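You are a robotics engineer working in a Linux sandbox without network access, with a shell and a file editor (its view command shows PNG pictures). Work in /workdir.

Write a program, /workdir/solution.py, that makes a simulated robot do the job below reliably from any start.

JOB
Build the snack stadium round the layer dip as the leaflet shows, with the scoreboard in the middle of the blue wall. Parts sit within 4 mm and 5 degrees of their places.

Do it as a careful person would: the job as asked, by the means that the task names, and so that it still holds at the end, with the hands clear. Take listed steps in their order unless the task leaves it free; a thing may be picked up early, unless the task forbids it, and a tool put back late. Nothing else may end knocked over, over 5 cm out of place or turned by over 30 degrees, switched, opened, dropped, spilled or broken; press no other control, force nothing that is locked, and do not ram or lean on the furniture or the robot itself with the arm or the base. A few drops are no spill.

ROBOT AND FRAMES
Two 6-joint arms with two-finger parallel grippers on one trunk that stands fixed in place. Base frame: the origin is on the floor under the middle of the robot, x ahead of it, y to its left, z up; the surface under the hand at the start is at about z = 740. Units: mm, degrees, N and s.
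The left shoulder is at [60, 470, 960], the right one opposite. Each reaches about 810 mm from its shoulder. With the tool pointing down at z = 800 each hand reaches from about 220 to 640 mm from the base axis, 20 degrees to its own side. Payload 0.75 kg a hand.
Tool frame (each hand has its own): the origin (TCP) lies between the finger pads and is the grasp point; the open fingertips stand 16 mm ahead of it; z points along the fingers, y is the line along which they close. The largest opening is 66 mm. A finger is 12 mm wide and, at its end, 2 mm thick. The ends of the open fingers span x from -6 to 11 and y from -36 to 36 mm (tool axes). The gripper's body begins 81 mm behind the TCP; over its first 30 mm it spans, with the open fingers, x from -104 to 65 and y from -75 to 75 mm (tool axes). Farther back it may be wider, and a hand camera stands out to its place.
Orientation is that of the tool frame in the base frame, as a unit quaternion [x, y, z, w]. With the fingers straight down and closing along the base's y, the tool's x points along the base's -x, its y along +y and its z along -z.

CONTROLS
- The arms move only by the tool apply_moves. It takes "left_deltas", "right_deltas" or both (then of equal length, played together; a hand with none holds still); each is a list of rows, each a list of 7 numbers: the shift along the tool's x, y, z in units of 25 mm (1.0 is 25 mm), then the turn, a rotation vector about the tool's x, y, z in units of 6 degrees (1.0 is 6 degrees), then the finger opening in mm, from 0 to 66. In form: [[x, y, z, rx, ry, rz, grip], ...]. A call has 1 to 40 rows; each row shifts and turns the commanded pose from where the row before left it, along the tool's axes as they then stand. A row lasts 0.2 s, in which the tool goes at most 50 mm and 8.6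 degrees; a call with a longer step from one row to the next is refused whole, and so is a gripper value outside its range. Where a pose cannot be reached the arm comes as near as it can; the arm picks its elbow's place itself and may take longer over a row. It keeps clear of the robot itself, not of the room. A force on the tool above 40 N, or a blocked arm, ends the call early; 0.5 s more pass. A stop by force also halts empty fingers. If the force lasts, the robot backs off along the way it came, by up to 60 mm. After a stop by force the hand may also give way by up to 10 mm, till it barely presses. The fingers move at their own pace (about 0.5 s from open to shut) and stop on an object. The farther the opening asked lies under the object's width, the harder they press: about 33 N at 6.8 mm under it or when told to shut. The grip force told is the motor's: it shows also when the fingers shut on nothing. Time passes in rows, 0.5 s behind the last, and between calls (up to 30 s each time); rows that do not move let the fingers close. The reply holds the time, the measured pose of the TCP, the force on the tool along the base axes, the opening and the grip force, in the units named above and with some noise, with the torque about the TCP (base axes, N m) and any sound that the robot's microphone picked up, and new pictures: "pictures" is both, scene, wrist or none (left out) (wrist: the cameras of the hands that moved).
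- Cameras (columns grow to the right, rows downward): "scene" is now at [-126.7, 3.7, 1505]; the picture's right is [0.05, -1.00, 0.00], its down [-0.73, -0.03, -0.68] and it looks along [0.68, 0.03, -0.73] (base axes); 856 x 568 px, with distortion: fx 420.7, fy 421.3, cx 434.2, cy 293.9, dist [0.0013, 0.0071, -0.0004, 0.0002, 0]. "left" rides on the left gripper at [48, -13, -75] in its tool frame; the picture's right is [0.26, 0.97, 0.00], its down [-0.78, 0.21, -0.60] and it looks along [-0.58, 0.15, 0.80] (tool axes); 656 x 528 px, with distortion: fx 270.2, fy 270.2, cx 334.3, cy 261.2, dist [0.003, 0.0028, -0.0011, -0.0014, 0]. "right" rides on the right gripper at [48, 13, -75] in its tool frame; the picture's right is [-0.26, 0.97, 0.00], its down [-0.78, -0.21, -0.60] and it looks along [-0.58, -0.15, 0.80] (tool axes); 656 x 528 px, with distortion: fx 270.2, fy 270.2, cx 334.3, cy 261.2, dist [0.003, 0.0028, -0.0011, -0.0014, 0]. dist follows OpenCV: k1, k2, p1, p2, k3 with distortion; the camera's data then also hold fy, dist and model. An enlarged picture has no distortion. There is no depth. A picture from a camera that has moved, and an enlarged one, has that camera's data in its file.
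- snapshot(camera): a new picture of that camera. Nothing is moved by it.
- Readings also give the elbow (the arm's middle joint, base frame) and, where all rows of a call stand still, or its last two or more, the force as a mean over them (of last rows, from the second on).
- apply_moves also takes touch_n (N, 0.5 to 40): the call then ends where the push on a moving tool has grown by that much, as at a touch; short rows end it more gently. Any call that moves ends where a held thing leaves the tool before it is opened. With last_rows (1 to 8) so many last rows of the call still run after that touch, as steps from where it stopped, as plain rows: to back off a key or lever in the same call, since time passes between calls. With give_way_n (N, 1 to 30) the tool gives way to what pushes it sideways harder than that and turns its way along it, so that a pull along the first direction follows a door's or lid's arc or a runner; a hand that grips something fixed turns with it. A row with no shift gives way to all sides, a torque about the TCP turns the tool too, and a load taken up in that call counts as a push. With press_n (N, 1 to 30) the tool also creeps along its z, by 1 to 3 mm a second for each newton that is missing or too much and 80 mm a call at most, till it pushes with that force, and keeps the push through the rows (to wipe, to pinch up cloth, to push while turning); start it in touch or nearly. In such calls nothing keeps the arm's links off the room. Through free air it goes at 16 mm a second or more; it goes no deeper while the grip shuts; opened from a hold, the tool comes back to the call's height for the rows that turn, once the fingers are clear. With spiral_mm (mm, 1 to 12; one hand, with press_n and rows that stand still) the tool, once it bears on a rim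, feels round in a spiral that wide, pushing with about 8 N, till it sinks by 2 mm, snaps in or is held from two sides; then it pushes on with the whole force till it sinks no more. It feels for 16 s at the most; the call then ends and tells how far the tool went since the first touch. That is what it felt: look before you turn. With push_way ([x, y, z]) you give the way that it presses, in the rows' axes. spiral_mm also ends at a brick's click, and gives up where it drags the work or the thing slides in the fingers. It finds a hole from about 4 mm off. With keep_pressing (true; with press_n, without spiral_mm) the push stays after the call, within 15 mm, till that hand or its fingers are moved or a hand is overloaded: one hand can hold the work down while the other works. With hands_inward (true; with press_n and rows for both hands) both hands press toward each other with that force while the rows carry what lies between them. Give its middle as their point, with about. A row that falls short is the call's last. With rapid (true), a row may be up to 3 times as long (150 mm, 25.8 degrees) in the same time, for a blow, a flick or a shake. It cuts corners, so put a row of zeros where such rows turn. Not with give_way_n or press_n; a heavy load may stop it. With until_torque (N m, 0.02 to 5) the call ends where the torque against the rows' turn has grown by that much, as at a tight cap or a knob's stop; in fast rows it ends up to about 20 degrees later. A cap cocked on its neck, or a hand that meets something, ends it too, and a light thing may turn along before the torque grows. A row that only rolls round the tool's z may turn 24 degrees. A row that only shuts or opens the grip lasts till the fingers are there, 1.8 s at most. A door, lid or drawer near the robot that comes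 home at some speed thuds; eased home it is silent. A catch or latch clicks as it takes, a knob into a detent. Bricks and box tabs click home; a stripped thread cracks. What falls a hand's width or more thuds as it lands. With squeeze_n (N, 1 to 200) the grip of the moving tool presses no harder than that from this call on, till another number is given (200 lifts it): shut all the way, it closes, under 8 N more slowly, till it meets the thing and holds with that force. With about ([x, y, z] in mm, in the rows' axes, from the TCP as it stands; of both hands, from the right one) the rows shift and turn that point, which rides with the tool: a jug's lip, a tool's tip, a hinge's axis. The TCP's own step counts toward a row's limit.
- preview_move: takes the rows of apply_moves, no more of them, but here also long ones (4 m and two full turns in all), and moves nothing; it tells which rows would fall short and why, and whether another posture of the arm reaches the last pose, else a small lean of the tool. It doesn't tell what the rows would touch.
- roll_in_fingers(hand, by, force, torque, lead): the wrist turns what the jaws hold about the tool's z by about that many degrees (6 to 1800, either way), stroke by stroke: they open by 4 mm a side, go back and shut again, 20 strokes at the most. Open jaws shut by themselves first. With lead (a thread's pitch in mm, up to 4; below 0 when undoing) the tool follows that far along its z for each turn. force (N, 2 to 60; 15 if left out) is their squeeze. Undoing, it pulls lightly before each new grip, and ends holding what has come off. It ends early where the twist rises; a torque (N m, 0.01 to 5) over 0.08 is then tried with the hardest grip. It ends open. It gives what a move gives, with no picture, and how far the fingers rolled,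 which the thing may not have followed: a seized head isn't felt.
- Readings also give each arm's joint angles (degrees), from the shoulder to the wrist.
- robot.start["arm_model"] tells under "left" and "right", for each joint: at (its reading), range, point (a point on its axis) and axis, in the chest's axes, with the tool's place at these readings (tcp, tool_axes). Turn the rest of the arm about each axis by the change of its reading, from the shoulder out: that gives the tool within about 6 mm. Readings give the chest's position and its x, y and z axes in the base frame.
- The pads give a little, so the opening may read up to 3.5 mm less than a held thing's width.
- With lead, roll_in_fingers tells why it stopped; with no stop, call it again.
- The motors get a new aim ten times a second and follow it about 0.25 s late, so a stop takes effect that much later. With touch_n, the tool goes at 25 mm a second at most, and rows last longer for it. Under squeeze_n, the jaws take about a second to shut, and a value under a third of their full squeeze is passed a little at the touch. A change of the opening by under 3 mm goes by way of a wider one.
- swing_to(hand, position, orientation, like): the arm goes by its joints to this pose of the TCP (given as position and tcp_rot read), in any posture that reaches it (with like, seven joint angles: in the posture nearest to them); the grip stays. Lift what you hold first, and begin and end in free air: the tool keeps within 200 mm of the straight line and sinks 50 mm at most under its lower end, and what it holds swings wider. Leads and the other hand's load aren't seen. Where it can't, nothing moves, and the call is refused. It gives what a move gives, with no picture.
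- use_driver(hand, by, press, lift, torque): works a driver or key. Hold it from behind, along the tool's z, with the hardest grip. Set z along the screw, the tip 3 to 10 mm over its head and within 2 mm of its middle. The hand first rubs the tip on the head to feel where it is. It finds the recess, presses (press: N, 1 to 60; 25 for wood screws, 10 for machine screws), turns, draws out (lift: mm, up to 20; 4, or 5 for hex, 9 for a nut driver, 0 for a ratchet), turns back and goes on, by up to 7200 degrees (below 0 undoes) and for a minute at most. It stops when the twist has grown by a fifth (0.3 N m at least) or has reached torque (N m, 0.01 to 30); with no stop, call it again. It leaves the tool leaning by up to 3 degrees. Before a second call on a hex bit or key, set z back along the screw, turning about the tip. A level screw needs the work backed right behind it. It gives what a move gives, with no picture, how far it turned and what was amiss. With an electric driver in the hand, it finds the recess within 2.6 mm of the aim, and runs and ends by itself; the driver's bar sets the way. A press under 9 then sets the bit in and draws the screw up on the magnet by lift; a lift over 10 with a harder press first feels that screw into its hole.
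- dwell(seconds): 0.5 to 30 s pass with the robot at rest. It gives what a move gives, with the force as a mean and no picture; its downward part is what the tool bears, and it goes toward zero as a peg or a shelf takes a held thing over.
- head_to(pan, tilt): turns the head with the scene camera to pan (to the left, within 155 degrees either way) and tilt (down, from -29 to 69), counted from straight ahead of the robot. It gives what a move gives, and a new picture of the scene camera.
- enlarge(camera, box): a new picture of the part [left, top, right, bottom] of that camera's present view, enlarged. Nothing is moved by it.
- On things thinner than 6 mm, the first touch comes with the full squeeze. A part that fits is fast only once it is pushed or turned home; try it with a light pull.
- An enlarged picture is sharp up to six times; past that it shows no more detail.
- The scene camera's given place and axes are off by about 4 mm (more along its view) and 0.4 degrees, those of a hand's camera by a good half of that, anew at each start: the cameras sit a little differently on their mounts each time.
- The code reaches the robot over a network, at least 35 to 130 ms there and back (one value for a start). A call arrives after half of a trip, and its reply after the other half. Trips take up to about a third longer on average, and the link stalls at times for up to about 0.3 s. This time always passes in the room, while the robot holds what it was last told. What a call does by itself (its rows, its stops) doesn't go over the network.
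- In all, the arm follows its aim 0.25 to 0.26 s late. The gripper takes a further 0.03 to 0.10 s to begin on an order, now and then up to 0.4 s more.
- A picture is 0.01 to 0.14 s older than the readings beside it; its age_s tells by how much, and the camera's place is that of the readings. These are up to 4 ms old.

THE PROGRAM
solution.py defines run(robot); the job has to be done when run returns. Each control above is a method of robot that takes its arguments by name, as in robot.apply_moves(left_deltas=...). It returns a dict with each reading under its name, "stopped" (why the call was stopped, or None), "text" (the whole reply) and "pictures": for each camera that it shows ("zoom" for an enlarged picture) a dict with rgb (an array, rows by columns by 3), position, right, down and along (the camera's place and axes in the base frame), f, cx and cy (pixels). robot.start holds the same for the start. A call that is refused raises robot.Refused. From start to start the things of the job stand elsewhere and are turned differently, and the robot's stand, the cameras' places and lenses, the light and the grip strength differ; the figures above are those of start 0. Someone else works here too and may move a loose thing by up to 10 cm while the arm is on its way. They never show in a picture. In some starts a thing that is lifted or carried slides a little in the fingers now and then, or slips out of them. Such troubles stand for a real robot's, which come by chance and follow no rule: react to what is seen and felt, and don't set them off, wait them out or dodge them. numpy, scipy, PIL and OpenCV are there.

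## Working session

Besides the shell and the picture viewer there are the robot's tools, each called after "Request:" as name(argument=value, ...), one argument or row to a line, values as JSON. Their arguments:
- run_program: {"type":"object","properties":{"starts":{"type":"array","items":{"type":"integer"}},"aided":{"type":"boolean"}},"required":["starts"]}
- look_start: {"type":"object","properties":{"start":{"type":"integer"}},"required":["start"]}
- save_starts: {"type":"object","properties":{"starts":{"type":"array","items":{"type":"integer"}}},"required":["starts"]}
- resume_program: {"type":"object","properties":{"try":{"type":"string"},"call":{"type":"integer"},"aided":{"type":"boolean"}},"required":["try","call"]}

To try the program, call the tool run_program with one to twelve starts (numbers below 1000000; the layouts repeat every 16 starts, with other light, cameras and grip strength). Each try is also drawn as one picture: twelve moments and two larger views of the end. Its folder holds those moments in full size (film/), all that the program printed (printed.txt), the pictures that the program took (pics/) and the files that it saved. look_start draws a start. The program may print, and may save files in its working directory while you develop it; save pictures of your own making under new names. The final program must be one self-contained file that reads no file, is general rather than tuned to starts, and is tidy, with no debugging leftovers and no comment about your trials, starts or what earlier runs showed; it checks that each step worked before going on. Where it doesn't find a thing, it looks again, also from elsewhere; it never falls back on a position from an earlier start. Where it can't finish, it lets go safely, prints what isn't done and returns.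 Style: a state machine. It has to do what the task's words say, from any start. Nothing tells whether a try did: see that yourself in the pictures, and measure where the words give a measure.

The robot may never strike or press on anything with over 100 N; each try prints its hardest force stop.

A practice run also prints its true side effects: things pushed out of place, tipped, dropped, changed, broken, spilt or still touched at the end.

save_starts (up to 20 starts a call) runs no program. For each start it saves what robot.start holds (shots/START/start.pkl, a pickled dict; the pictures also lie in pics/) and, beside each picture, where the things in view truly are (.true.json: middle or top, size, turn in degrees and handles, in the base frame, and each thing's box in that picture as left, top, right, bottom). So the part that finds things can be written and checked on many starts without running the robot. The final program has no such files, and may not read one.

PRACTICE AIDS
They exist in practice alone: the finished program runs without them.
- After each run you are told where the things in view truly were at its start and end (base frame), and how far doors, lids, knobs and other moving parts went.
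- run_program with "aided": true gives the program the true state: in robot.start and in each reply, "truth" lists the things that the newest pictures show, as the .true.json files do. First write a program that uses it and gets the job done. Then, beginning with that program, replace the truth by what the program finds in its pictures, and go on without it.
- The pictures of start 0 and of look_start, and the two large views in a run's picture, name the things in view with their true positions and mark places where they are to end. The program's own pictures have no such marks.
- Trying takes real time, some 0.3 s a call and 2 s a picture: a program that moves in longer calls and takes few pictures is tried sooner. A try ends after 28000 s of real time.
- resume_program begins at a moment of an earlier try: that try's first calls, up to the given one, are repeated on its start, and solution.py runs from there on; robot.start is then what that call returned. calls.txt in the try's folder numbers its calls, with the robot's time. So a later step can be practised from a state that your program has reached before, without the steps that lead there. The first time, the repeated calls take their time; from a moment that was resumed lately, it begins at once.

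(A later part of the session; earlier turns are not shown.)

```bash
cd /workdir; cat src/p5b*.py src/p6*.py
```

```text
# ---------------------------------------------------------------------------
# The kit: kinds of parts, how to hold them, and the seats that the leaflet shows
# ---------------------------------------------------------------------------

@dataclass(eq=False)
class Grasp:
    """The tool's pose on a part, and how poorly it holds the part and guides it into a seat.

    A pinch is a skew grasp that should turn a standing part till it is held by the squared one."""
    tool: np.ndarray
    width: float
    holding: float
    guiding: float
    squared: object = None


@dataclass(eq=False)
class Kind:
    name: str
    shape: Shape
    period: float
    count: int = 1
    grasps: list = field(default_factory=list)
    pinches: list = field(default_factory=list)
    foot: float = 0.0
    mass: float = 0.03
    level: bool = False
    round: bool = False
    loose: bool = True
    lying: list = field(default_factory=list)
    beside: list = field(default_factory=list)

    def add_grasps(self, spots, headings, tilts, width, best_tilt=25.0):
        """Spots are a point, its cost for holding and its cost for guiding."""
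        own = Solids([(self.shape.solid, np.eye(4))])
        for (point, holding, guiding), heading, tilt in itertools.product(spots, headings, tilts):
            tool = pose(point, tool_turn(heading, tilt))
            if own.gap(finger_boxes(width + 3), tool)[0] > 1 and own.gap(body_boxes(), tool)[0] > 5:
                blind = max(0.0, best_tilt - 10 - tilt) / 10
                self.grasps.append(Grasp(tool, width, holding + (tilt / 70) ** 2,
                                         guiding + blind + ((tilt - best_tilt) / 35) ** 2))
        return self

    def add_pinches(self, spots, skews, width):
        """Pinches with the fingertips, for parts that stand too far off to be grasped squarely.

        Spots are a point for the fingertips and the heading of a square grasp."""
        body = np.stack(np.meshgrid(*(np.linspace(low, high, 15) for low, high in self.shape.bounds.T)), -1).reshape(-1, 3)
        between = finger_boxes(0)[:len(FINGER_CUTS) - 1] + [(-2, -99, 0), (2, 99, 2)]
        for (point, heading), skew, tilt, spin in itertools.product(spots, skews, range(15, 70, 10), (0, 180)):
            square, skewed = (pose(point, tool_turn(heading + turn, tilt)) @ upright(z=-14, yaw=spin) for turn in (0, skew))
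            points = carry(inverse(skewed), body)
            across = points[inside(between, points), 1]
            if np.ptp(across) < WIDEST - 14:
                skewed = skewed @ pose(Y * (across.min() + across.max()) / 2)
                self.pinches.append(Grasp(skewed, 4 * np.ceil(np.ptp(across) / 4), 3 + (skew / 20) ** 2, 0, Grasp(square, width, 2, 2)))
        return self


@dataclass(eq=False)
class Seat:
    """A place on the base or on other seats' parts, with the depth and the play of its socket."""
    name: str
    kind: Kind
    place: np.ndarray
    depth: float
    play: float
    hosts: tuple = ()
    part: object = None
    filled: bool = False
    tries: int = 0

    def goal(self, base):
        """Where the part belongs, given how the base and the hosts stand."""
        goal = base.world @ self.place
        if not self.hosts or any(host.part is None for host in self.hosts):
            return goal
        level = self.place[2, 3] + self.depth
        tops = [carry(inverse(goal) @ host.part.world, Z * (level - host.place[2, 3])) for host in self.hosts]
        x, y, _ = np.mean(tops, 0)
        if len(tops) == 2:
            dx, dy, _ = tops[1] - tops[0]
            return goal @ upright(x, y, 0, np.arctan(dy / dx) / DEG)
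        if self.kind.round:
            return goal @ upright(x, y)
        return goal @ upright(0, y, 0, wrapped(yaw_of(inverse(goal) @ self.hosts[0].part.world), 180))


def make_kinds():
    flat, tilts, steep = (0, 180), range(-40, 61, 10), range(-60, 81, 10)
    kinds = [Kind("base", base_shape(), 180, loose=False).add_grasps(
        [((x, -125, 31), 0, 0) for x in range(-40, 41, 20)], flat, tilts, 34)]
    kinds += [Kind("leaflet", leaflet_shape(), 360, loose=False), Kind("holder", holder_shape(), 180, loose=False)]
    kinds.append(Kind("dip dish", dish_shape(), 180, mass=0.3, level=True).add_grasps(
        [((s * 72.5, 0, z), cost, 0) for s in (-1, 1) for z, cost in ((57, 0),)], (90, 270), tilts, 5, 10))
    for colour, half, filling in (("red", 95, None), ("blue", 95, None), ("black", 50, "green"), ("white", 50, "orange")):
        spots = [((x, 0, z), (x / 35) ** 2 + cost, 0) for x in np.arange(-60, 61, 15) if abs(x) < half - 18
                 for z, cost in ((33, 0), (39, 0.7), (43, 2))]
        kinds.append(Kind(colour + " tray", tray_shape(colour, half, filling), 180, mass=half / 800, level=True)
                     .add_grasps(spots, flat, tilts, 46, 10))
    kinds.append(Kind("corner post", post_shape(), 90, 4).add_grasps(
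        [((0, 0, 36), 0, 0.3), ((0, 0, 46), 0, 0), ((0, 0, 60), 0.2, 0.8), ((0, 0, 74), 0.4, 2)], range(0, 360, 90), steep, 26)
        .add_pinches([(carry(upright(yaw=turn), (8, 0, 70)), turn) for turn in range(0, 360, 90)], range(-40, 41, 10), 26))
    spots = [((0, 0, 70), 0, 0), ((0, 0, 48), 0.8, 0.3)]
    spots += [((0, s * 27, z), cost, 4) for s in (-1, 1) for z, cost in ((79, 0.8), (106, 2))]
    kinds.append(Kind("goal post", goal_shape(), 180, 2, foot=5).add_grasps(spots, (90, 270), steep, 8))
    kinds.append(Kind("pennant", pennant_shape(), 360, 2, foot=4, round=True)
                 .add_grasps([((0, 0, 38), 0.3, 5), ((0, 0, 52), 0, 0)], range(0, 360, 30), range(-40, 81, 10), 5)
                 .add_grasps([((2, 0, 82), 0, 2)], flat, steep, 5))
    for colour, half, count in (("white", 112, 2), ("blue", 155, 1), ("red", 155, 1)):
        spots = [((x, 0, 50), (x / 75) ** 2, (x / 45) ** 2) for x in np.arange(-120, 121, 20) if abs(x) < half - 20]
        kinds.append(Kind(colour + " wall", wall_shape(colour, half), 180, count, foot=6, mass=half / 2000)
                     .add_grasps(spots, flat, tilts, 6, 10))
    kinds.append(Kind("scoreboard", board_shape(), 180).add_grasps(
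        [((x, 0, z), (x / 35) ** 2 + cost, (x / 35) ** 2) for x in range(-42, 43, 14) for z, cost in ((36, 0), (47, 0.5))],
        flat, range(-40, 76, 5), 18)
        .add_pinches([((-s * 23, 0, 38), 90 - 90 * s) for s in (-1, 1)], range(-60, 61, 10), 18))
    kinds = {kind.name: kind for kind in kinds}
    for name, sockets in (("goal post", (-98, -2)), ("pennant", (65, 115))):
        kinds[name].beside = [("holder", upright(yaw=turn) @ upright(x, 0, kinds[name].foot, -90))
                              for x in sockets for turn in (0, 180)]
    for colour in ("white", "blue", "red"):
        kinds[colour + " wall"].beside = [("wall", upright(y=y)) for y in (-72, -36, 36, 72)]
    return kinds


def make_seats(kinds):
    """The seats in the leaflet's order; the base's x points to the right and its y away."""
    def seat(name, kind, x, y, z=FLOOR, yaw=0.0, depth=BASE_TOP - FLOOR, play=1.0, hosts=()):
        return Seat(name, kinds[kind], upright(x, y, z, yaw), depth, play, hosts)

    sides, ends = {-1: "left", 1: "right"}, {1: "far", -1: "near"}
    seats = [seat("dip dish", "dip dish", 0, 0),
             seat("blue tray", "blue tray", 0, SIDE_TRAY_AT), seat("red tray", "red tray", 0, -SIDE_TRAY_AT),
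             seat("white tray", "white tray", -END_TRAY_AT, 0, yaw=90),
             seat("black tray", "black tray", END_TRAY_AT, 0, yaw=90)]
    seats += [seat(f"{side} goal post", "goal post", s * GOAL_AT, 0, play=0.6) for s, side in sides.items()]
    posts = {(s, t): seat(f"{end} {side} corner post", "corner post", s * POST_AT[0], t * POST_AT[1], play=0.6)
             for t, end in ends.items() for s, side in sides.items()}
    slot = dict(z=BASE_TOP, depth=FLOOR + 84 - BASE_TOP)
    walls = [seat(f"{colour} wall", f"{colour} wall", 0, t * POST_AT[1], hosts=(posts[-1, t], posts[1, t]), **slot)
             for t, colour in ((1, "blue"), (-1, "red"))]
    walls += [seat(f"{side} white wall", "white wall", s * POST_AT[0], 0, yaw=90, hosts=(posts[s, -1], posts[s, 1]), **slot)
              for s, side in sides.items()]
    board = seat("scoreboard", "scoreboard", 0, POST_AT[1], BASE_TOP + 64.5 - 14, depth=14, hosts=(walls[0],))
    pennants = [seat(f"{side} pennant", "pennant", s * POST_AT[0], POST_AT[1], FLOOR + 79 - 20, 90 + 90 * s, 20, 0.4,
                     (posts[s, 1],)) for s, side in sides.items()]
    return [*seats, *posts.values(), *walls, board, *pennants]


# ---------------------------------------------------------------------------
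# What is believed about the things on the table, and how looks correct it
# ---------------------------------------------------------------------------

HAND_DOUBT = spread(1.0, 0.2)
STANDING_DOUBT = spread((3, 3, 0.4), (0.3, 0.3, 3))
PANORAMA_FOCAL = 1150.0
FOUND = 0.58


class Part:
    """A thing with its pose on the table, on another part or in a hand; no pose while it is lost."""

    def __init__(self, kind):
        self.kind, self.shape, self.name = kind, kind.shape, kind.name
        self.place = self.on = None
        self.rise = 35.0
        self.failed = []

    def misgivings(self, move):
        """The cost of trying a grasp like those that have failed on this part."""
        return 4.0 * sum(arm is move.arm and max(gap_between(grasp.tool, move.grasp.tool)) < 12 for arm, grasp in self.failed)

    @property
    def world(self):
        return self.place if self.on is None else self.on.world @ self.place

    def move_to(self, on):
        world, self.on = self.world, on
        self.place = world if on is None else inverse(on.world) @ world

    @property
    def corners(self):
        return carry(self.world, self.shape.corners)

    @property
    def middle(self):
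        return carry(self.world, self.shape.bounds.mean(0))


@dataclass
class Seen:
    """The share of a part's edges in view that the pictures bear out, and their number."""
    share: float
    count: int


def stitched(tiles):
    """One picture from enlarged tiles of the same view."""
    spans = np.array([[(np.array(corner) - (tile["cx"], tile["cy"])) * PANORAMA_FOCAL / tile["f"]
                       for corner in ((0, 0), np.shape(tile["rgb"])[1::-1])] for tile in tiles])
    low = spans[:, 0].min(0)
    size = tuple(int(v) for v in spans[:, 1].max(0) - low)
    rgb = np.zeros((size[1], size[0], 3), np.uint8)
    for tile, (corner, _) in zip(tiles, spans):
        scale = PANORAMA_FOCAL / tile["f"]
        warp = np.column_stack([np.eye(2) * scale, corner - low + (scale - 1) / 2])
        cv2.warpAffine(np.asarray(tile["rgb"]), warp, size, rgb, cv2.INTER_CUBIC, cv2.BORDER_TRANSPARENT)
    return dict(tiles[0], rgb=rgb, f=PANORAMA_FOCAL, fy=PANORAMA_FOCAL, cx=-low[0], cy=-low[1])


class World:
    def __init__(self, robot):
        self.robot = robot
        self.arms = [Arm(robot, "left"), Arm(robot, "right")]
        self.kinds = make_kinds()
        self.seats = make_seats(self.kinds)
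        self.parts = [Part(kind) for kind in self.kinds.values() for _ in range(kind.count)]
        self.base = self.parts[0]
        self.overview = None
        self.sights = []

    @property
    def known(self):
        return [part for part in self.parts if part.place is not None]

    @property
    def lost(self):
        return [part for part in self.parts if part.place is None]

    def other(self, arm):
        return self.arms[arm is self.arms[0]]

    def cargo(self, arm):
        return next((part for part in self.parts if part.on is arm), None)

    def things(self, without=()):
        return [(part.shape.solid, part.world) for part in self.known if part not in without]

    def room(self):
        """The table, the wall behind it, the robot's stand, and what lies beyond the table's free stretch."""
        x, y = (TABLE_AREA.mean(0) if self.base.place is None else self.base.place[:2, 3])
        blocks = [box(2000, 2000, (0, TABLE)), box(300, 2000, (0, 2000), (x + 690, 0)), box(300, 2000, (0, 860), (-105, 0))]
        for arm in self.arms:
            blocks += [box(110, 110, (0, 1010), arm.linkage.shoulder[:2]),
                       box(2000, 300, (0, TABLE + 260), (0, y + 1050 * arm.side))]
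        return [(np.array(blocks), np.eye(4))]

    @property
    def headroom(self):
        """The height above which a hand passes over all parts."""
        tops = [part.corners[:, 2].max() for part in self.known if part.kind.loose and part.on not in self.arms]
        return max([TABLE + 110, *tops]) + 22

    def note(self, reply):
        for arm in self.arms:
            arm.note(reply)
        return reply["pictures"]

    # Pictures

    def aim_head(self):
        self.overview = Picture(self.note(self.robot.head_to(pan=0, tilt=50))["scene"])

    def enlarged(self, low, high):
        return self.note(self.robot.enlarge(camera="scene", box=np.rint([*low, *high]).astype(int).tolist()))["zoom"]

    def from_head(self, data):
        picture = Picture(data, self.overview.white)
        picture.camera = Frame(self.overview.camera.world)
        picture.hide([piece for arm in self.arms for piece in arm.pieces()], picture.focal[0] / 500)
        return picture

    def scene_picture(self, points, margin=14):
        """The head camera's picture, enlarged round some points."""
        size, pixels = self.overview.size, self.overview.pixels(points)
        half = size * np.clip((np.ptp(pixels, axis=0) / 2 + margin) / size, 1 / 12, 0.5).max()
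        middle = np.clip((pixels.min(0) + pixels.max(0)) / 2, half, size - half)
        return self.from_head(self.enlarged(middle - half, middle + half))

    def panorama(self):
        """The whole table, sharply, from the head camera."""
        room = np.column_stack([TABLE_AREA, (TABLE, TABLE)])
        pixels = self.overview.pixels(np.vstack([corners_of(room), (room[1, 0], 0, TABLE + 280)]))
        low, high = np.maximum(pixels.min(0), 0), np.minimum(pixels.max(0), self.overview.size)
        size = np.ceil(self.overview.size * self.overview.focal[0] / PANORAMA_FOCAL)
        counts = np.ceil((high - low) / (size - 6)).astype(int)
        corners = itertools.product(*(np.linspace(a, b, n) for a, b, n in zip(low, high - size, counts)))
        return self.from_head(stitched([self.enlarged(corner, corner + size) for corner in corners]))

    def hand_picture(self, arm):
        picture = Picture(self.note(self.robot.snapshot(camera=arm.hand))[arm.hand], arm.white)
        picture.camera, picture.arm = Frame(arm.world @ arm.eye), arm
        picture.hide(arm.finger_pieces(), 3)
        picture.hide(self.other(arm).pieces(), 5)
        return picture

    # Correcting and finding

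    def look(self, pictures, doubts, anchors=(), rounds=3):
        """Correct the parts and hands that are in doubt; the anchors are trusted."""
        frames = {None: None}

        def frame_of(thing):
            if thing not in frames:
                place, on = (thing.world, None) if thing in self.arms else (thing.place, thing.on)
                frames[thing] = Frame(place, doubts.get(thing), frame_of(on))
            return frames[thing]

        for picture in pictures:
            if picture.arm is not None:
                picture.camera = Frame(picture.arm.eye, None, frame_of(picture.arm))
        shown = [part for part in dict.fromkeys([*doubts, *anchors]) if part not in self.arms]
        self.sights = [Sight(picture, part.shape, frame_of(part)) for part in shown for picture in pictures]
        fit(self.sights, [(part.shape, frame_of(part)) for part in self.known], rounds=rounds)
        for thing in doubts:
            if thing in self.arms:
                thing.stand = frame_of(thing).world @ inverse(thing.world) @ thing.stand
            else:
                thing.place = frame_of(thing).local
        result = {}
        for part in shown:
            own = [sight for sight in self.sights if sight.frame is frames[part]]
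            count = sum(sight.count for sight in own)
            result[part] = Seen(sum(sight.agreement * sight.count for sight in own) / max(count, 1), count)
        return result

    def merit(self, picture, part, doubt):
        """Fit a part from where it is supposed to be, and rate the outcome."""
        seen = self.look([picture], {part: doubt})[part]
        whole = Sight(picture, part.shape, Frame(part.world))
        whole.lay_out([])
        in_view = min(1.0, (2 * seen.count / max(whole.count, 40)) ** 0.5)
        return seen.share * in_view * (0.6 + 0.4 * badge_shown(picture, part.shape, part.world))

    def overlaps(self, part):
        others = self.things([part, *(other for other in self.known if other.on is part)])
        return bool(others) and Solids(others).gap(part.shape.solid, part.world)[0] < -3

    def choose(self, picture, part, guesses, doubt):
        """Give a part the best of some guessed poses, or none if the picture bears none out."""
        rated = [(FOUND, None)]
        for part.place in guesses:
            if not self.overlaps(part):
                merit = self.merit(picture, part, doubt)
                rated += [] if self.overlaps(part) else [(merit, part.place)]
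        part.merit, part.place = max(rated, key=lambda entry: entry[0])

    def find_base(self, finder):
        guesses = finder.guesses(self.base.shape, np.eye(4), 180, 4)
        self.choose(finder.picture, self.base, guesses, spread((4, 4, 3), (0.4, 0.4, 3)))
        if self.base.place is not None:
            self.base.place = upright(*self.base.place[:2, 3], TABLE, wrapped(yaw_of(self.base.place) + 90, 180) - 90)

    def level_head(self, picture):
        """Correct the head camera's pose so that the base lies flat on the table."""
        picture.camera = Frame(picture.told, spread(4, 0.4))
        self.look([picture], {self.base: spread((10, 10, 0), (0, 0, 1))}, rounds=4)
        picture.camera = self.overview.camera = Frame(picture.camera.world)

    def find_lost(self, finder):
        """Search for the lost parts; a second pass also tries the places that their neighbours suggest."""
        wanted = self.lost
        guesses = {kind: finder.guesses(kind.shape, upright(z=kind.foot), kind.period, 4 + 2 * kind.count)
                   for kind in dict.fromkeys(part.kind for part in wanted)}
        for part in wanted:
            self.choose(finder.picture, part, guesses[part.kind], STANDING_DOUBT)
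        for part in wanted:
            if part.kind.beside or part.place is None:
                hints = [other.world @ offset for other in self.known for word, offset in part.kind.beside
                         if word in other.name and other is not part and other.on is None]
                self.choose(finder.picture, part, hints + guesses[part.kind], STANDING_DOUBT)
```

```bash
cd /workdir; cat src/p7_*.py src/p7b*.py; cat dev/d1.py dev/d4.py dev/xlib.py dev/mk.sh dev/ed.py
```

```text
# ---------------------------------------------------------------------------
# Travel: clear paths through free air
# ---------------------------------------------------------------------------

TRAVEL_GAP = 14.0


class Pilot:
    """Takes an arm, and what it holds, up over all parts and down to a pose."""

    def __init__(self, world, arm):
        self.arm, self.cargo, self.headroom = arm, world.cargo(arm), world.headroom
        self.bodies = [(hand_boxes(max(arm.grip, arm.width), arm.side), np.eye(4))]
        if self.cargo:
            self.bodies.append((self.cargo.shape.solid, self.cargo.place))
        self.things = Solids(world.things([self.cargo]) + world.other(arm).solids())
        self.room = Solids(world.room())

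    def lowest(self, tool):
        return min(lowest(boxes, tool @ place) for boxes, place in self.bodies)

    def levelled(self, tool):
        if not (self.cargo and self.cargo.kind.level):
            return tool
        up = (tool @ self.cargo.place)[:3, 2]
        return nudged(tool, np.r_[0, 0, 0, unit(np.cross(up, Z)) * np.arccos(np.clip(up[2], -1, 1))])

    def eased(self, tool, most=200.0):
        """The pose drawn in, or pushed out, as far as the arm needs."""
        inward = unit((self.arm.linkage.shoulder - tool[:3, 3]) * (1, 1, 0))
        steps = np.linspace(-most, most, 81)
        options = shifted(tool, np.outer(steps, inward))
        return options[np.argmin(np.minimum(self.arm.strain(options), 1e3) + np.abs(steps) / 10)]

    def climb(self, tool):
        """Poses from this one up to the headroom."""
        rise = max(0.0, self.headroom - self.lowest(tool))
        return [self.eased(shifted(tool, Z * h), 0.6 * h) for h in np.linspace(0, rise, int(np.ceil(rise / 15)) + 1)]

    def cruise(self, tools):
        """Joint angles from pose to pose, kept level and above the headroom."""
        corners = np.array([self.arm.angles_for(tool) for tool in tools])
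        if not np.isfinite(corners).all():
            return corners
        path = [corners[0]]
        for a, b in zip(corners, corners[1:]):
            for q in np.linspace(a, b, int(np.abs(b - a).max() / (3 * DEG)) + 2)[1:]:
                tool = self.levelled(self.arm.pose_at(q))
                rise = max(0.0, self.headroom - self.lowest(tool))
                plain = rise < 0.1 and not (self.cargo and self.cargo.kind.level)
                path.append(q if plain else self.arm.angles_for(self.eased(shifted(tool, Z * rise))))

    def gap(self, path):
        """The least gap along a path; minus infinity if the arm cannot follow it."""
        if not np.isfinite(path).all() or np.abs(np.diff(path, axis=0)).max(initial=0) > 30 * DEG:
            return -np.inf
        tools = np.array([self.arm.pose_at(q) for q in path])
        boxes, places = zip(*(self.arm.link_solids(q)[0] for q in path))
        return min(self.things.gap(boxes[0], np.array(places)).min(),
                   *(solids.gap(boxes, tools @ place).min() for solids in (self.things, self.room) for boxes, place in self.bodies))

    def detours(self, tool):
        return [[], [self.eased(shifted(tool, Z * 90))], [self.eased(shifted(tool, -80 * tool[:3, 2]))]]

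    def path_to(self, tool):
        up, down = self.climb(self.arm.world), self.climb(tool)[::-1]
        rising, sinking = (np.array([self.arm.angles_for(step) for step in steps]) for steps in (up, down))
        if self.gap(sinking) < 1:
            raise Setback(f"the way down is not clear for the {self.arm.hand} arm")
        hub = self.eased(self.levelled(pose((400, 380 * self.arm.side, 1080), tool_turn(-20 * self.arm.side, 25))))
        wanted = min(TRAVEL_GAP, self.gap(rising[-1:]) - 1, self.gap(sinking[:1]) - 1)
        best_gap, best = -np.inf, None
        for middle, first, last in itertools.product(([], [hub]), self.detours(up[-1]), self.detours(down[0])):
            path = self.cruise([up[-1], *first, *middle, *last, down[0]])
            gap = self.gap(path)
            if gap > best_gap:
                best_gap, best = gap, path
            if gap >= wanted:
                break
        if best_gap < min(4.0, wanted):
            raise Setback(f"no clear path for the {self.arm.hand} arm")
        return [*rising[1:], *best[1:], *sinking]

    def go(self, tool):
        self.arm.swing(self.path_to(tool), 0.7 if self.cargo else 1.0)


# ---------------------------------------------------------------------------
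# Planning: which hand takes a part, by which grasp, and where the other takes it over
# ---------------------------------------------------------------------------

LEAST_GAP = 1.5
PLAYS = (8.0, 5.0, 3.0, 2.0)
WAY_OUT = np.array([0.0, 12, 26, 45, 70])
LIFT = 30.0
HANDOVER_COST = 10.0
HANDOVER_SPOTS = np.array([(x, y, 0.0) for x in (350, 430) for y in (-90, 0, 90)])
LEVEL_TURNS = turn_about(2, np.arange(0, 360, 10) * DEG)
ANY_TURNS = np.array([turn_about(2, yaw * DEG) @ turn_about(1, lean * DEG) @ turn_about(2, spin)
                      for lean, count in ((0, 1), (25, 6), (50, 8), (75, 12), (100, 12), (125, 8))
                      for spin in np.arange(count) * 2 * np.pi / count for yaw in range(0, 360, 20)])


def closeness(gap):
    """The cost of passing things at this gap."""
    return np.where(gap < LEAST_GAP, np.inf, (np.maximum(8 - gap, 0) / 3) ** 2)


@dataclass
class Move:
    """A hand takes or leaves a part at a pose, with this opening, coming or going along this way."""
    cost: float = np.inf
    arm: Arm = None
    grasp: Grasp = None
    place: np.ndarray = None
    opening: float = WIDEST
    way: np.ndarray = None

    @property
    def tool(self):
        return self.place @ self.grasp.tool


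def cheapest(moves):
    return min(moves, key=lambda move: move.cost, default=Move())


def rate_moves(arm, shape, grasps, place, obstacles, rise):
    """For each grasp, the best move at a pose of the part, which also has to rise from there."""
    moves = [Move() for _ in grasps]
    tools = place @ np.array([grasp.tool for grasp in grasps])
    effort = np.maximum(arm.strain(tools), arm.strain(shifted_each(tools, Z * rise)))
    effort[lowest(body_boxes(arm.side), tools) < TABLE + 25] = np.inf
    others, everything = Solids(obstacles), Solids([*obstacles, (shape.solid, place)])
    for width in {grasp.width for grasp in grasps}:
        live = np.flatnonzero(np.isfinite(effort) & [grasp.width == width for grasp in grasps])
        shut = hand_boxes(width, arm.side)
        live = live[others.gap(shut, tools[live]) >= LEAST_GAP]
        rising = least_gap(others, shut, tools[live], Z, np.linspace(0, rise, 4))
        for play, ways in itertools.product(PLAYS, (np.tile(Z, (len(live), 1)), -tools[live, :3, 2])):
            opening = min(width + 2 * play, WIDEST)
            gaps = np.minimum(rising, least_gap(everything, hand_boxes(opening, arm.side), tools[live], ways, WAY_OUT))
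            costs = closeness(gaps) + np.maximum(effort[live], arm.strain(shifted_each(tools[live], ways * 45)))
            for index, cost, way in zip(live, costs, ways):
                if cost < moves[index].cost:
                    moves[index] = Move(cost, arm, grasps[index], place, opening, way)
    return moves


def shifted_each(tools, shifts):
    result = tools.copy()
    result[:, :3, 3] += shifts
    return result


def least_gap(solids, boxes, tools, ways, distances):
    return np.min([solids.gap(boxes, shifted_each(tools, ways * distance)) for distance in distances], axis=0)


class Planner:
    """The cheapest ways for the parts of one kind into one seat."""

    def __init__(self, world, seat, part=None):
        self.world, self.seat, self.kind = world, seat, seat.kind
        self.obstacles = world.room() + world.things([part])
        self.puts = {arm: self.rate_puts(arm, self.kind.grasps) for arm in world.arms}
        self.holding = np.array([grasp.holding for grasp in self.kind.grasps])
        self.finish = {arm: np.array([move.cost for move in self.puts[arm]]) for arm in world.arms}

    def rate_puts(self, arm, grasps):
        goal = self.seat.goal(self.world.base)
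        options = [rate_moves(arm, self.kind.shape, grasps, goal @ upright(yaw=yaw), self.obstacles, self.seat.depth + LIFT)
                   for yaw in range(0, 360, self.kind.period)]
        return [replace(move, cost=move.cost + grasp.guiding) for grasp, move in zip(grasps, map(cheapest, zip(*options)))]

    def least_costs(self, arm, passes):
        """For each grasp, a lower bound on the cost from holding the part to having it seated."""
        onward = HANDOVER_COST + self.least_costs(self.world.other(arm), passes - 1).min() if passes else np.inf
        return self.holding + np.minimum(self.finish[arm], onward)

    def take(self, part, passes):
        """The best way to pick a part up, with the cost of all that follows."""
        obstacles = self.world.room() + self.world.things([part])
        options = []
        for arm in self.world.arms:
            moves = rate_moves(arm, part.shape, self.kind.grasps, part.world, obstacles, part.rise)
            options += [(move.cost + part.misgivings(move) + bound, move, put)
                        for move, bound, put in zip(moves, self.least_costs(arm, passes), self.puts[arm]) if move.arm]
        best = Move()
        for bound, move, put in sorted(options, key=lambda option: option[0])[:80]:
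            if bound >= best.cost:
                break
            spent = move.cost + part.misgivings(move) + move.grasp.holding
            rest = self.onward(move.arm, move.grasp, put, passes, best.cost - spent)
            best = cheapest([best, replace(move, cost=spent + rest.cost)])
        return best

    def onward(self, giver, held, put, passes, limit=np.inf):
        """From a hold: to put the part in its seat, or the other hand's move to take it over."""
        if not passes:
            return put
        best, taker = put, self.world.other(giver)
        bounds = HANDOVER_COST + self.least_costs(taker, passes - 1)
        live = np.flatnonzero(bounds < min(best.cost, limit))
        crowding = self.crowding(giver, held, taker, [self.kind.grasps[index] for index in live])
        for bound, index, crowded in sorted(zip(bounds[live] + crowding, live, crowding))[:30 // passes ** 2]:
            if bound >= min(best.cost, limit):
                break
            move = self.meeting(giver, held, taker, self.kind.grasps[index])
            spent = HANDOVER_COST + crowded + move.cost + self.holding[index]
            if spent < min(best.cost, limit):
                rest = self.onward(taker, move.grasp, self.puts[taker][index], passes - 1, min(best.cost, limit) - spent)
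                best = cheapest([best, replace(move, cost=spent + rest.cost)])
        return best

    def crowding(self, giver, held, taker, grasps):
        """The cost of both hands being on the part, while one comes and the other goes."""
        if not grasps:
            return np.zeros(0)
        tools = np.array([grasp.tool for grasp in grasps])
        staying = Solids([(hand_boxes(held.width, giver.side), held.tool)])
        coming = least_gap(staying, hand_boxes(max(grasp.width for grasp in grasps) + 2 * PLAYS[0], taker.side),
                           tools, -tools[:, :3, 2], WAY_OUT)
        going = Solids([(hand_boxes(held.width + 2 * PLAYS[0], giver.side), held.tool @ pose(-Z * way)) for way in WAY_OUT])
        return closeness(np.minimum(coming, going.gap(hand_boxes(min(grasp.width for grasp in grasps), taker.side), tools)) - 2)

    def meeting(self, giver, held, taker, grasp):
        """The best pose of the part in the air between the two hands."""
        turns = LEVEL_TURNS if self.kind.level else ANY_TURNS
        turns = turns[(turns @ (grasp.tool - held.tool)[:3, 2])[:, 1] * giver.side > 0.6]
        places = np.tile(np.eye(4), (len(turns), len(HANDOVER_SPOTS), 1, 1))
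        places[..., :3, :3] = turns[:, None]
        places[..., :3, 3] = HANDOVER_SPOTS - (turns @ (held.tool + grasp.tool)[:3, 3] / 2)[:, None]
        places = places.reshape(-1, 4, 4)
        if not len(places):
            return Move()
        hand = hand_boxes(WIDEST)
        places[:, 2, 3] += self.world.headroom + 3 - np.min(
            [lowest(hand, places @ held.tool), lowest(hand, places @ grasp.tool), lowest(self.kind.shape.solid, places)], axis=0)
        costs = giver.strain(places @ held.tool) + (1 - places[:, 2, 2]) + np.maximum(
            taker.strain(places @ grasp.tool), taker.strain(places @ grasp.tool @ pose(-Z * WAY_OUT[-1])))
        costs += np.maximum(giver.strain(places @ held.tool @ pose(-Z * WAY_OUT[-1])) - 1, 0)
        place = places[np.argmin(costs)]
        return Move(costs.min(), taker, grasp, place, min(grasp.width + 2 * PLAYS[0], WIDEST), -(place @ grasp.tool)[:3, 2])


from c2 import *
def loaded(k):
    d=tiles_of(k);W=World(Still(d))
    for q,pl in zip(W.parts,pickle.load(open(f'/workdir/dev/places{k}.pkl','rb'))): q.place=pl
    return W
def say(m):
    if m.arm is None: return 'NONE'
    t=m.grasp.tool;z=t[:3,2];return f"{m.arm.hand[0]}({t[0,3]:.0f},{t[1,3]:.0f},{t[2,3]:.0f}|h{np.degrees(np.arctan2(-t[0,1],t[1,1])):.0f} t{np.degrees(np.arcsin(-t[2,0])):.0f} o{m.opening-m.grasp.width:.0f}{'v' if m.way[2]>.999 else 'z'}){m.cost:.1f}"
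if __name__=='__main__':
  for k in map(int,sys.argv[1:]):
    W=loaded(k);print('start',k,W.base.world[:2,3])
    for seat in W.seats:
        t=time.time();P=Planner(W,seat);free=[p for p in W.known if p.kind is seat.kind and p.on is None]
        for passes in (1,2):
            opts=[(P.take(p,passes),p) for p in free];m,p=min(opts,key=lambda o:o[0].cost)
            if m.arm: break
        out=[say(m)]
        while m.arm:
            n=P.onward(m.arm,m.grasp,P.rate_puts(m.arm,[m.grasp])[0],passes);out.append(say(n))
            if n.arm is m.arm: break
            m=n;passes-=1
        print(f'  {seat.name:24s}{time.time()-t:.1f}s',*out)
        p.place=seat.goal(W.base);p.move_to(W.base);seat.part=p
from d1 import *
for k in map(int,sys.argv[1:]):
    W=loaded(k);print('start',k,W.base.world[:2,3])
    free=[p for p in W.known if p.kind.pinches]
    for p in free:
        idx=[i for i,s in enumerate(W.seats) if s.kind is p.kind][0]
        built=[(s.kind.shape.solid,s.goal(W.base)) for s in W.seats[:idx]]
        gone=[q for q in W.known if any(s.kind is q.kind for s in W.seats[:idx])]
        def best(gr,ob): return cheapest([replace(m,cost=m.cost+g.holding) for a in W.arms for g,m in zip(gr,rate_moves(a,p.shape,gr,p.world,W.room()+ob,30))])
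        later=best(p.kind.grasps,built+W.things(gone+free))
        if later.cost>5:
            allg=p.kind.grasps+p.kind.pinches
            print(f'   {p.name[:5]}{p.world[:2,3].round()} later',say(later),'now',say(best(allg,W.things([p]))),'alone',say(best(allg,W.things(free))),'bare',say(best(allg,W.things(W.parts[1:]))))
            if p.name=='scoreboard':
              H=[q for q in W.known if q.name in('holder','pennant','goal post')]
              print('        ',*[f'{d}'+say(best(allg,W.things(free+H)+[(q.shape.solid,shifted(q.world,np.array(d))) for q in H])) for d in ((-45,0,0),(0,45,0),(-32,32,0))])
import pickle,traceback
np.set_printoptions(precision=2,suppress=True,linewidth=200)
D6=np.array([1,1,1,57.3,57.3,57.3])
def drawn(pic,sights):
    im=pic.rgb.copy()
    for s in sights:
        if s.picture is pic and s.count:
            sup=getattr(s,'support',np.zeros(s.count))
            for p,w in zip(s.pixels,sup): cv2.circle(im,(int(p[0]*16),int(p[1]*16)),14,(0,255,0) if w>0.5 else (255,0,255),-1,cv2.LINE_AA,4)
    return im
class X_:
    def __init__(s,robot):
        s.robot=robot;s.W=W=World(robot);s.L,s.R=W.arms;s.n=0;s.lag=[];s.looks=[]
        for a in W.arms:
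            def wrap(a=a,old=a.send):
                def send(aims,**o):
                    q0=a.q.copy();r=old(aims,**o);s.lag.append((a.hand,np.array(aims),q0,a.q.copy(),a.load,a.reply['time'],a.reply[a.hand+'_wrist_force'],r));return r
                a.send=send
            wrap()
    def park(s,a): return a.linkage.solve(pose((330,640*a.side,1100),tool_turn(0)))
    def ang(s,a,t):
        q=a.angles_for(t);assert np.isfinite(q).all(),('unreachable',t[:3,3]);return q
    def high(s,a,t):
        t=t.copy();t[2,3]=max(t[2,3],990)
        for i in range(60):
            q=a.angles_for(t)
            if np.isfinite(q).all() and q[2]>35*DEG: return q
            t[:2,3]+=unit(a.linkage.shoulder[:2]-t[:2,3])*8
    def go(s,a,t): a.swing([s.high(a,a.world),s.high(a,t),s.ang(a,t)])
    def home(s,a): a.swing([s.high(a,a.world),s.park(a)])
    def grip(s,a,w): a.grip=w;a.send([a.aim]*3)
    def setup(s,hands):
        W=s.W
        for a in W.arms: a.sync(s.park(a))
        r=s.robot.snapshot(camera='scene');s.P=P={};W.overview=Picture(r['pictures']['scene'])
        for t in r['truth']:
            n=t['name'];c=n.split()[0];T=upright(*t['centre'][:2],t['centre'][2]-t['size'][2]/2,t['yaw'])
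            if 'base' in n: sh=base_shape();T[2,3]=740
            elif 'dish' in n: sh=dish_shape()
            elif 'tray' in n: sh=tray_shape(c,t['size'][0]/2);T[2,3]=740
            elif 'wall' in n: sh=wall_shape(c,t['size'][0]/2);T[2,3]=746
            elif 'corner' in n: sh=post_shape()
            elif 'goal' in n: sh=goal_shape();T[2,3]=745
            else: sh=pennant_shape();T=T@pose((-21.5,0,0));T[2,3]=744
            if ('dish' in n or 'tray' in n or 'goal' in n) and abs(wrapped(yaw_of(T)+90))>90: T=T@upright(yaw=180)
            if 'corner' in n: T=T@upright(yaw=-90*round(yaw_of(T)/90))
            p=Part(n,sh,T);W.parts.append(p);P.setdefault(n,[]).append(p)
        s.base=B=P['stadium base'][0]
        sp=W.scene_picture(B.corners);sp.camera=Frame(sp.told,spread(5,.5));fit([Sight(sp,B.shape,Frame(B.world),most=900)],[(p.shape,Frame(p.world)) for p in W.parts[1:] if p is not B],rounds=4)
        W.overview.camera=Frame(sp.camera.local);base=B.world
        for a in hands:
            views=[];aim=carry(base,(-a.side*60,0,21));az=np.degrees(np.arctan2(*(aim-a.linkage.shoulder)[1::-1]))
            for hd,tilt,dist,u in ((0,0,200,120),(60,15,190,90),(-60,20,190,90),(0,35,220,0),(-115*a.side,-10,170,120),(90*a.side,0,170,140)):
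                Rm=tool_turn(az+hd,tilt);lk=Rm@unit(np.array([-.2,0,1]));p=carry(base,(-a.side*u,-20,21))-lk*dist
                for i in range(40):
                    q=a.linkage.solve(pose(p,Rm))
                    if np.isfinite(q).all() and q[2]>35*DEG: break
                    p[:2]+=unit(a.linkage.shoulder[:2]-p[:2])*8
                a.swing([q]);pic=W.hand_picture(a);pic.camera=Frame(a.world@a.eye,spread(7,2.5))
                sg=Sight(pic,B.shape,Frame(base),most=400);fit([sg],rounds=4)
                if sg.agreement>.75: views.append((a.q.copy(),pic.camera.local,pic.camera.covariance))
            print('cal',a.hand,a.calibrate(views));a.swing([s.park(a)])
    def look(s,tag,a,part,doubt,extra={},scene=True,anchors=None,focus=None):
        W=s.W;ps=[W.hand_picture(a)];truth=a.reply.get('truth')
        if scene: ps.append(W.scene_picture(part.corners if focus is None else focus))
        p0=part.place;h0=a.world
        r=W.look(ps,{a:HAND_DOUBT,part:doubt,**extra},[s.base] if anchors is None else anchors)
        ims=[drawn(p,W.sights) for p in ps];im=np.hstack([i[:528] for i in ims]);s.n+=1
        cv2.imwrite(f'L{s.n:03d}_{tag.replace(" ","_")}.jpg',im[...,::-1],[1,92])
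        s.looks.append(dict(tag=tag,q={b.hand:b.q for b in W.arms},stand={b.hand:b.stand for b in W.arms},width={b.hand:b.width for b in W.arms},parts=[(p.name,p.world) for p in W.parts],truth=truth,pics=[(p.rgb,p.focal,p.centre,p.lens,p.camera.world,p.white) for p in ps]))
        print(f' L{s.n} {tag} t{a.reply["time"]:.0f} w{a.width}',[(round(v,2),n) for v,n in r.values()],'dpart',twist_between(p0,part.place)*D6,'dhand',twist_between(h0,a.world)[:3])
    def pick(s,a,p,G,opening,lift=60,doubt=spread((3,3,.3),(.3,.3,3))):
        a.assume(a.errors);a.grip=opening;s.go(a,shifted(p.world@G,Z*55));s.look('hover',a,p,doubt)
        g=p.world@G;a.line(shifted(g,Z*25));a.settle(shifted(g,Z*25),tolerance=.8,tries=2);a.line(g,.15)
        s.grip(a,0);p.move_to(a);p.place=pose((p.place[0,3],inverse(G)[1,3],p.place[2,3]),p.place[:3,:3])
        a.line(shifted(a.world,Z*lift),.2);s.look('lifted',a,p,spread(2,2))
    def err(s,p,goal): return twist_between(np.eye(4),inverse(goal)@p.world)*D6
    def spiral(s,a,press,width):
        way=(a.world[:3,:3].T@-Z).tolist();q0=a.q.copy();t0=a.reply['time']
        a.note(s.robot.apply_moves(**{a.hand+'_deltas':[[0,0,0,0,0,0,a.grip]]*3},press_n=press,spiral_mm=width,push_way=way,pictures='none'))
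        txt=a.reply['text'];print('   spiral',round(a.reply['time']-t0,1),'s',a.reply['stopped'],[l for l in txt.split('\n') if not l.startswith(('left_','right_','time','chest','head','truth'))][:4] if 1 else '','F',a.reply[a.hand+'_wrist_force'],'moved',twist_between(a.pose_at(q0),a.world)*D6)
        h=a.world;a.sync(a.q+a.band(a.q).mean(0));print('   sync moved',twist_between(h,a.world)*D6)
    def trials(s,a,p,goal,depth,offs,press=10,width=4,anchors=None,extra={},up=50,focus=None):
        a.assume(a.errors)
        for k,off in enumerate(offs):
            tgt=lambda h:goal()@upright(*off[:2],depth+h,*off[2:])@inverse(p.place)
            if k==0: s.go(a,tgt(up))
            a.line(tgt(12));s.look('high',a,p,spread(1.5,1.5),extra,anchors=anchors,focus=focus)
            a.line(tgt(3),.1);print('  trial',off,'err',s.err(p,goal()))
            s.spiral(a,press,width);print('   kin err',s.err(p,goal()));s.look('after',a,p,spread(2,3),extra,anchors=anchors,focus=focus);e=s.err(p,goal());print('   RESULT',e)
            if k==len(offs)-1 and e[2]<depth/2: return True
            a.line(shifted(a.world,Z*(depth-e[2]+12)),.15)
        return False
    def leave(s,a,p,opening,on,up=60):
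        p.move_to(on);s.grip(a,opening);a.line(shifted(a.world,Z*up));s.look('left',a,p,spread(1.5,1.5))
    def save(s): pickle.dump(dict(lag=s.lag,looks=s.looks,errors={a.hand:a.errors for a in s.W.arms},start=s.robot.start,extra=getattr(s,'extra',None)),open('log.pkl','wb'))
#!/bin/bash
cd /workdir; cat src/p*.py "$@" > solution.py
def sub(f,a,b):
    import glob
    f=glob.glob(f'/workdir/src/{f}*.py')[0] if '/' not in f else f
    s=open(f).read();assert s.count(a)==1,(f,s.count(a),a);open(f,'w').write(s.replace(a,b))
```

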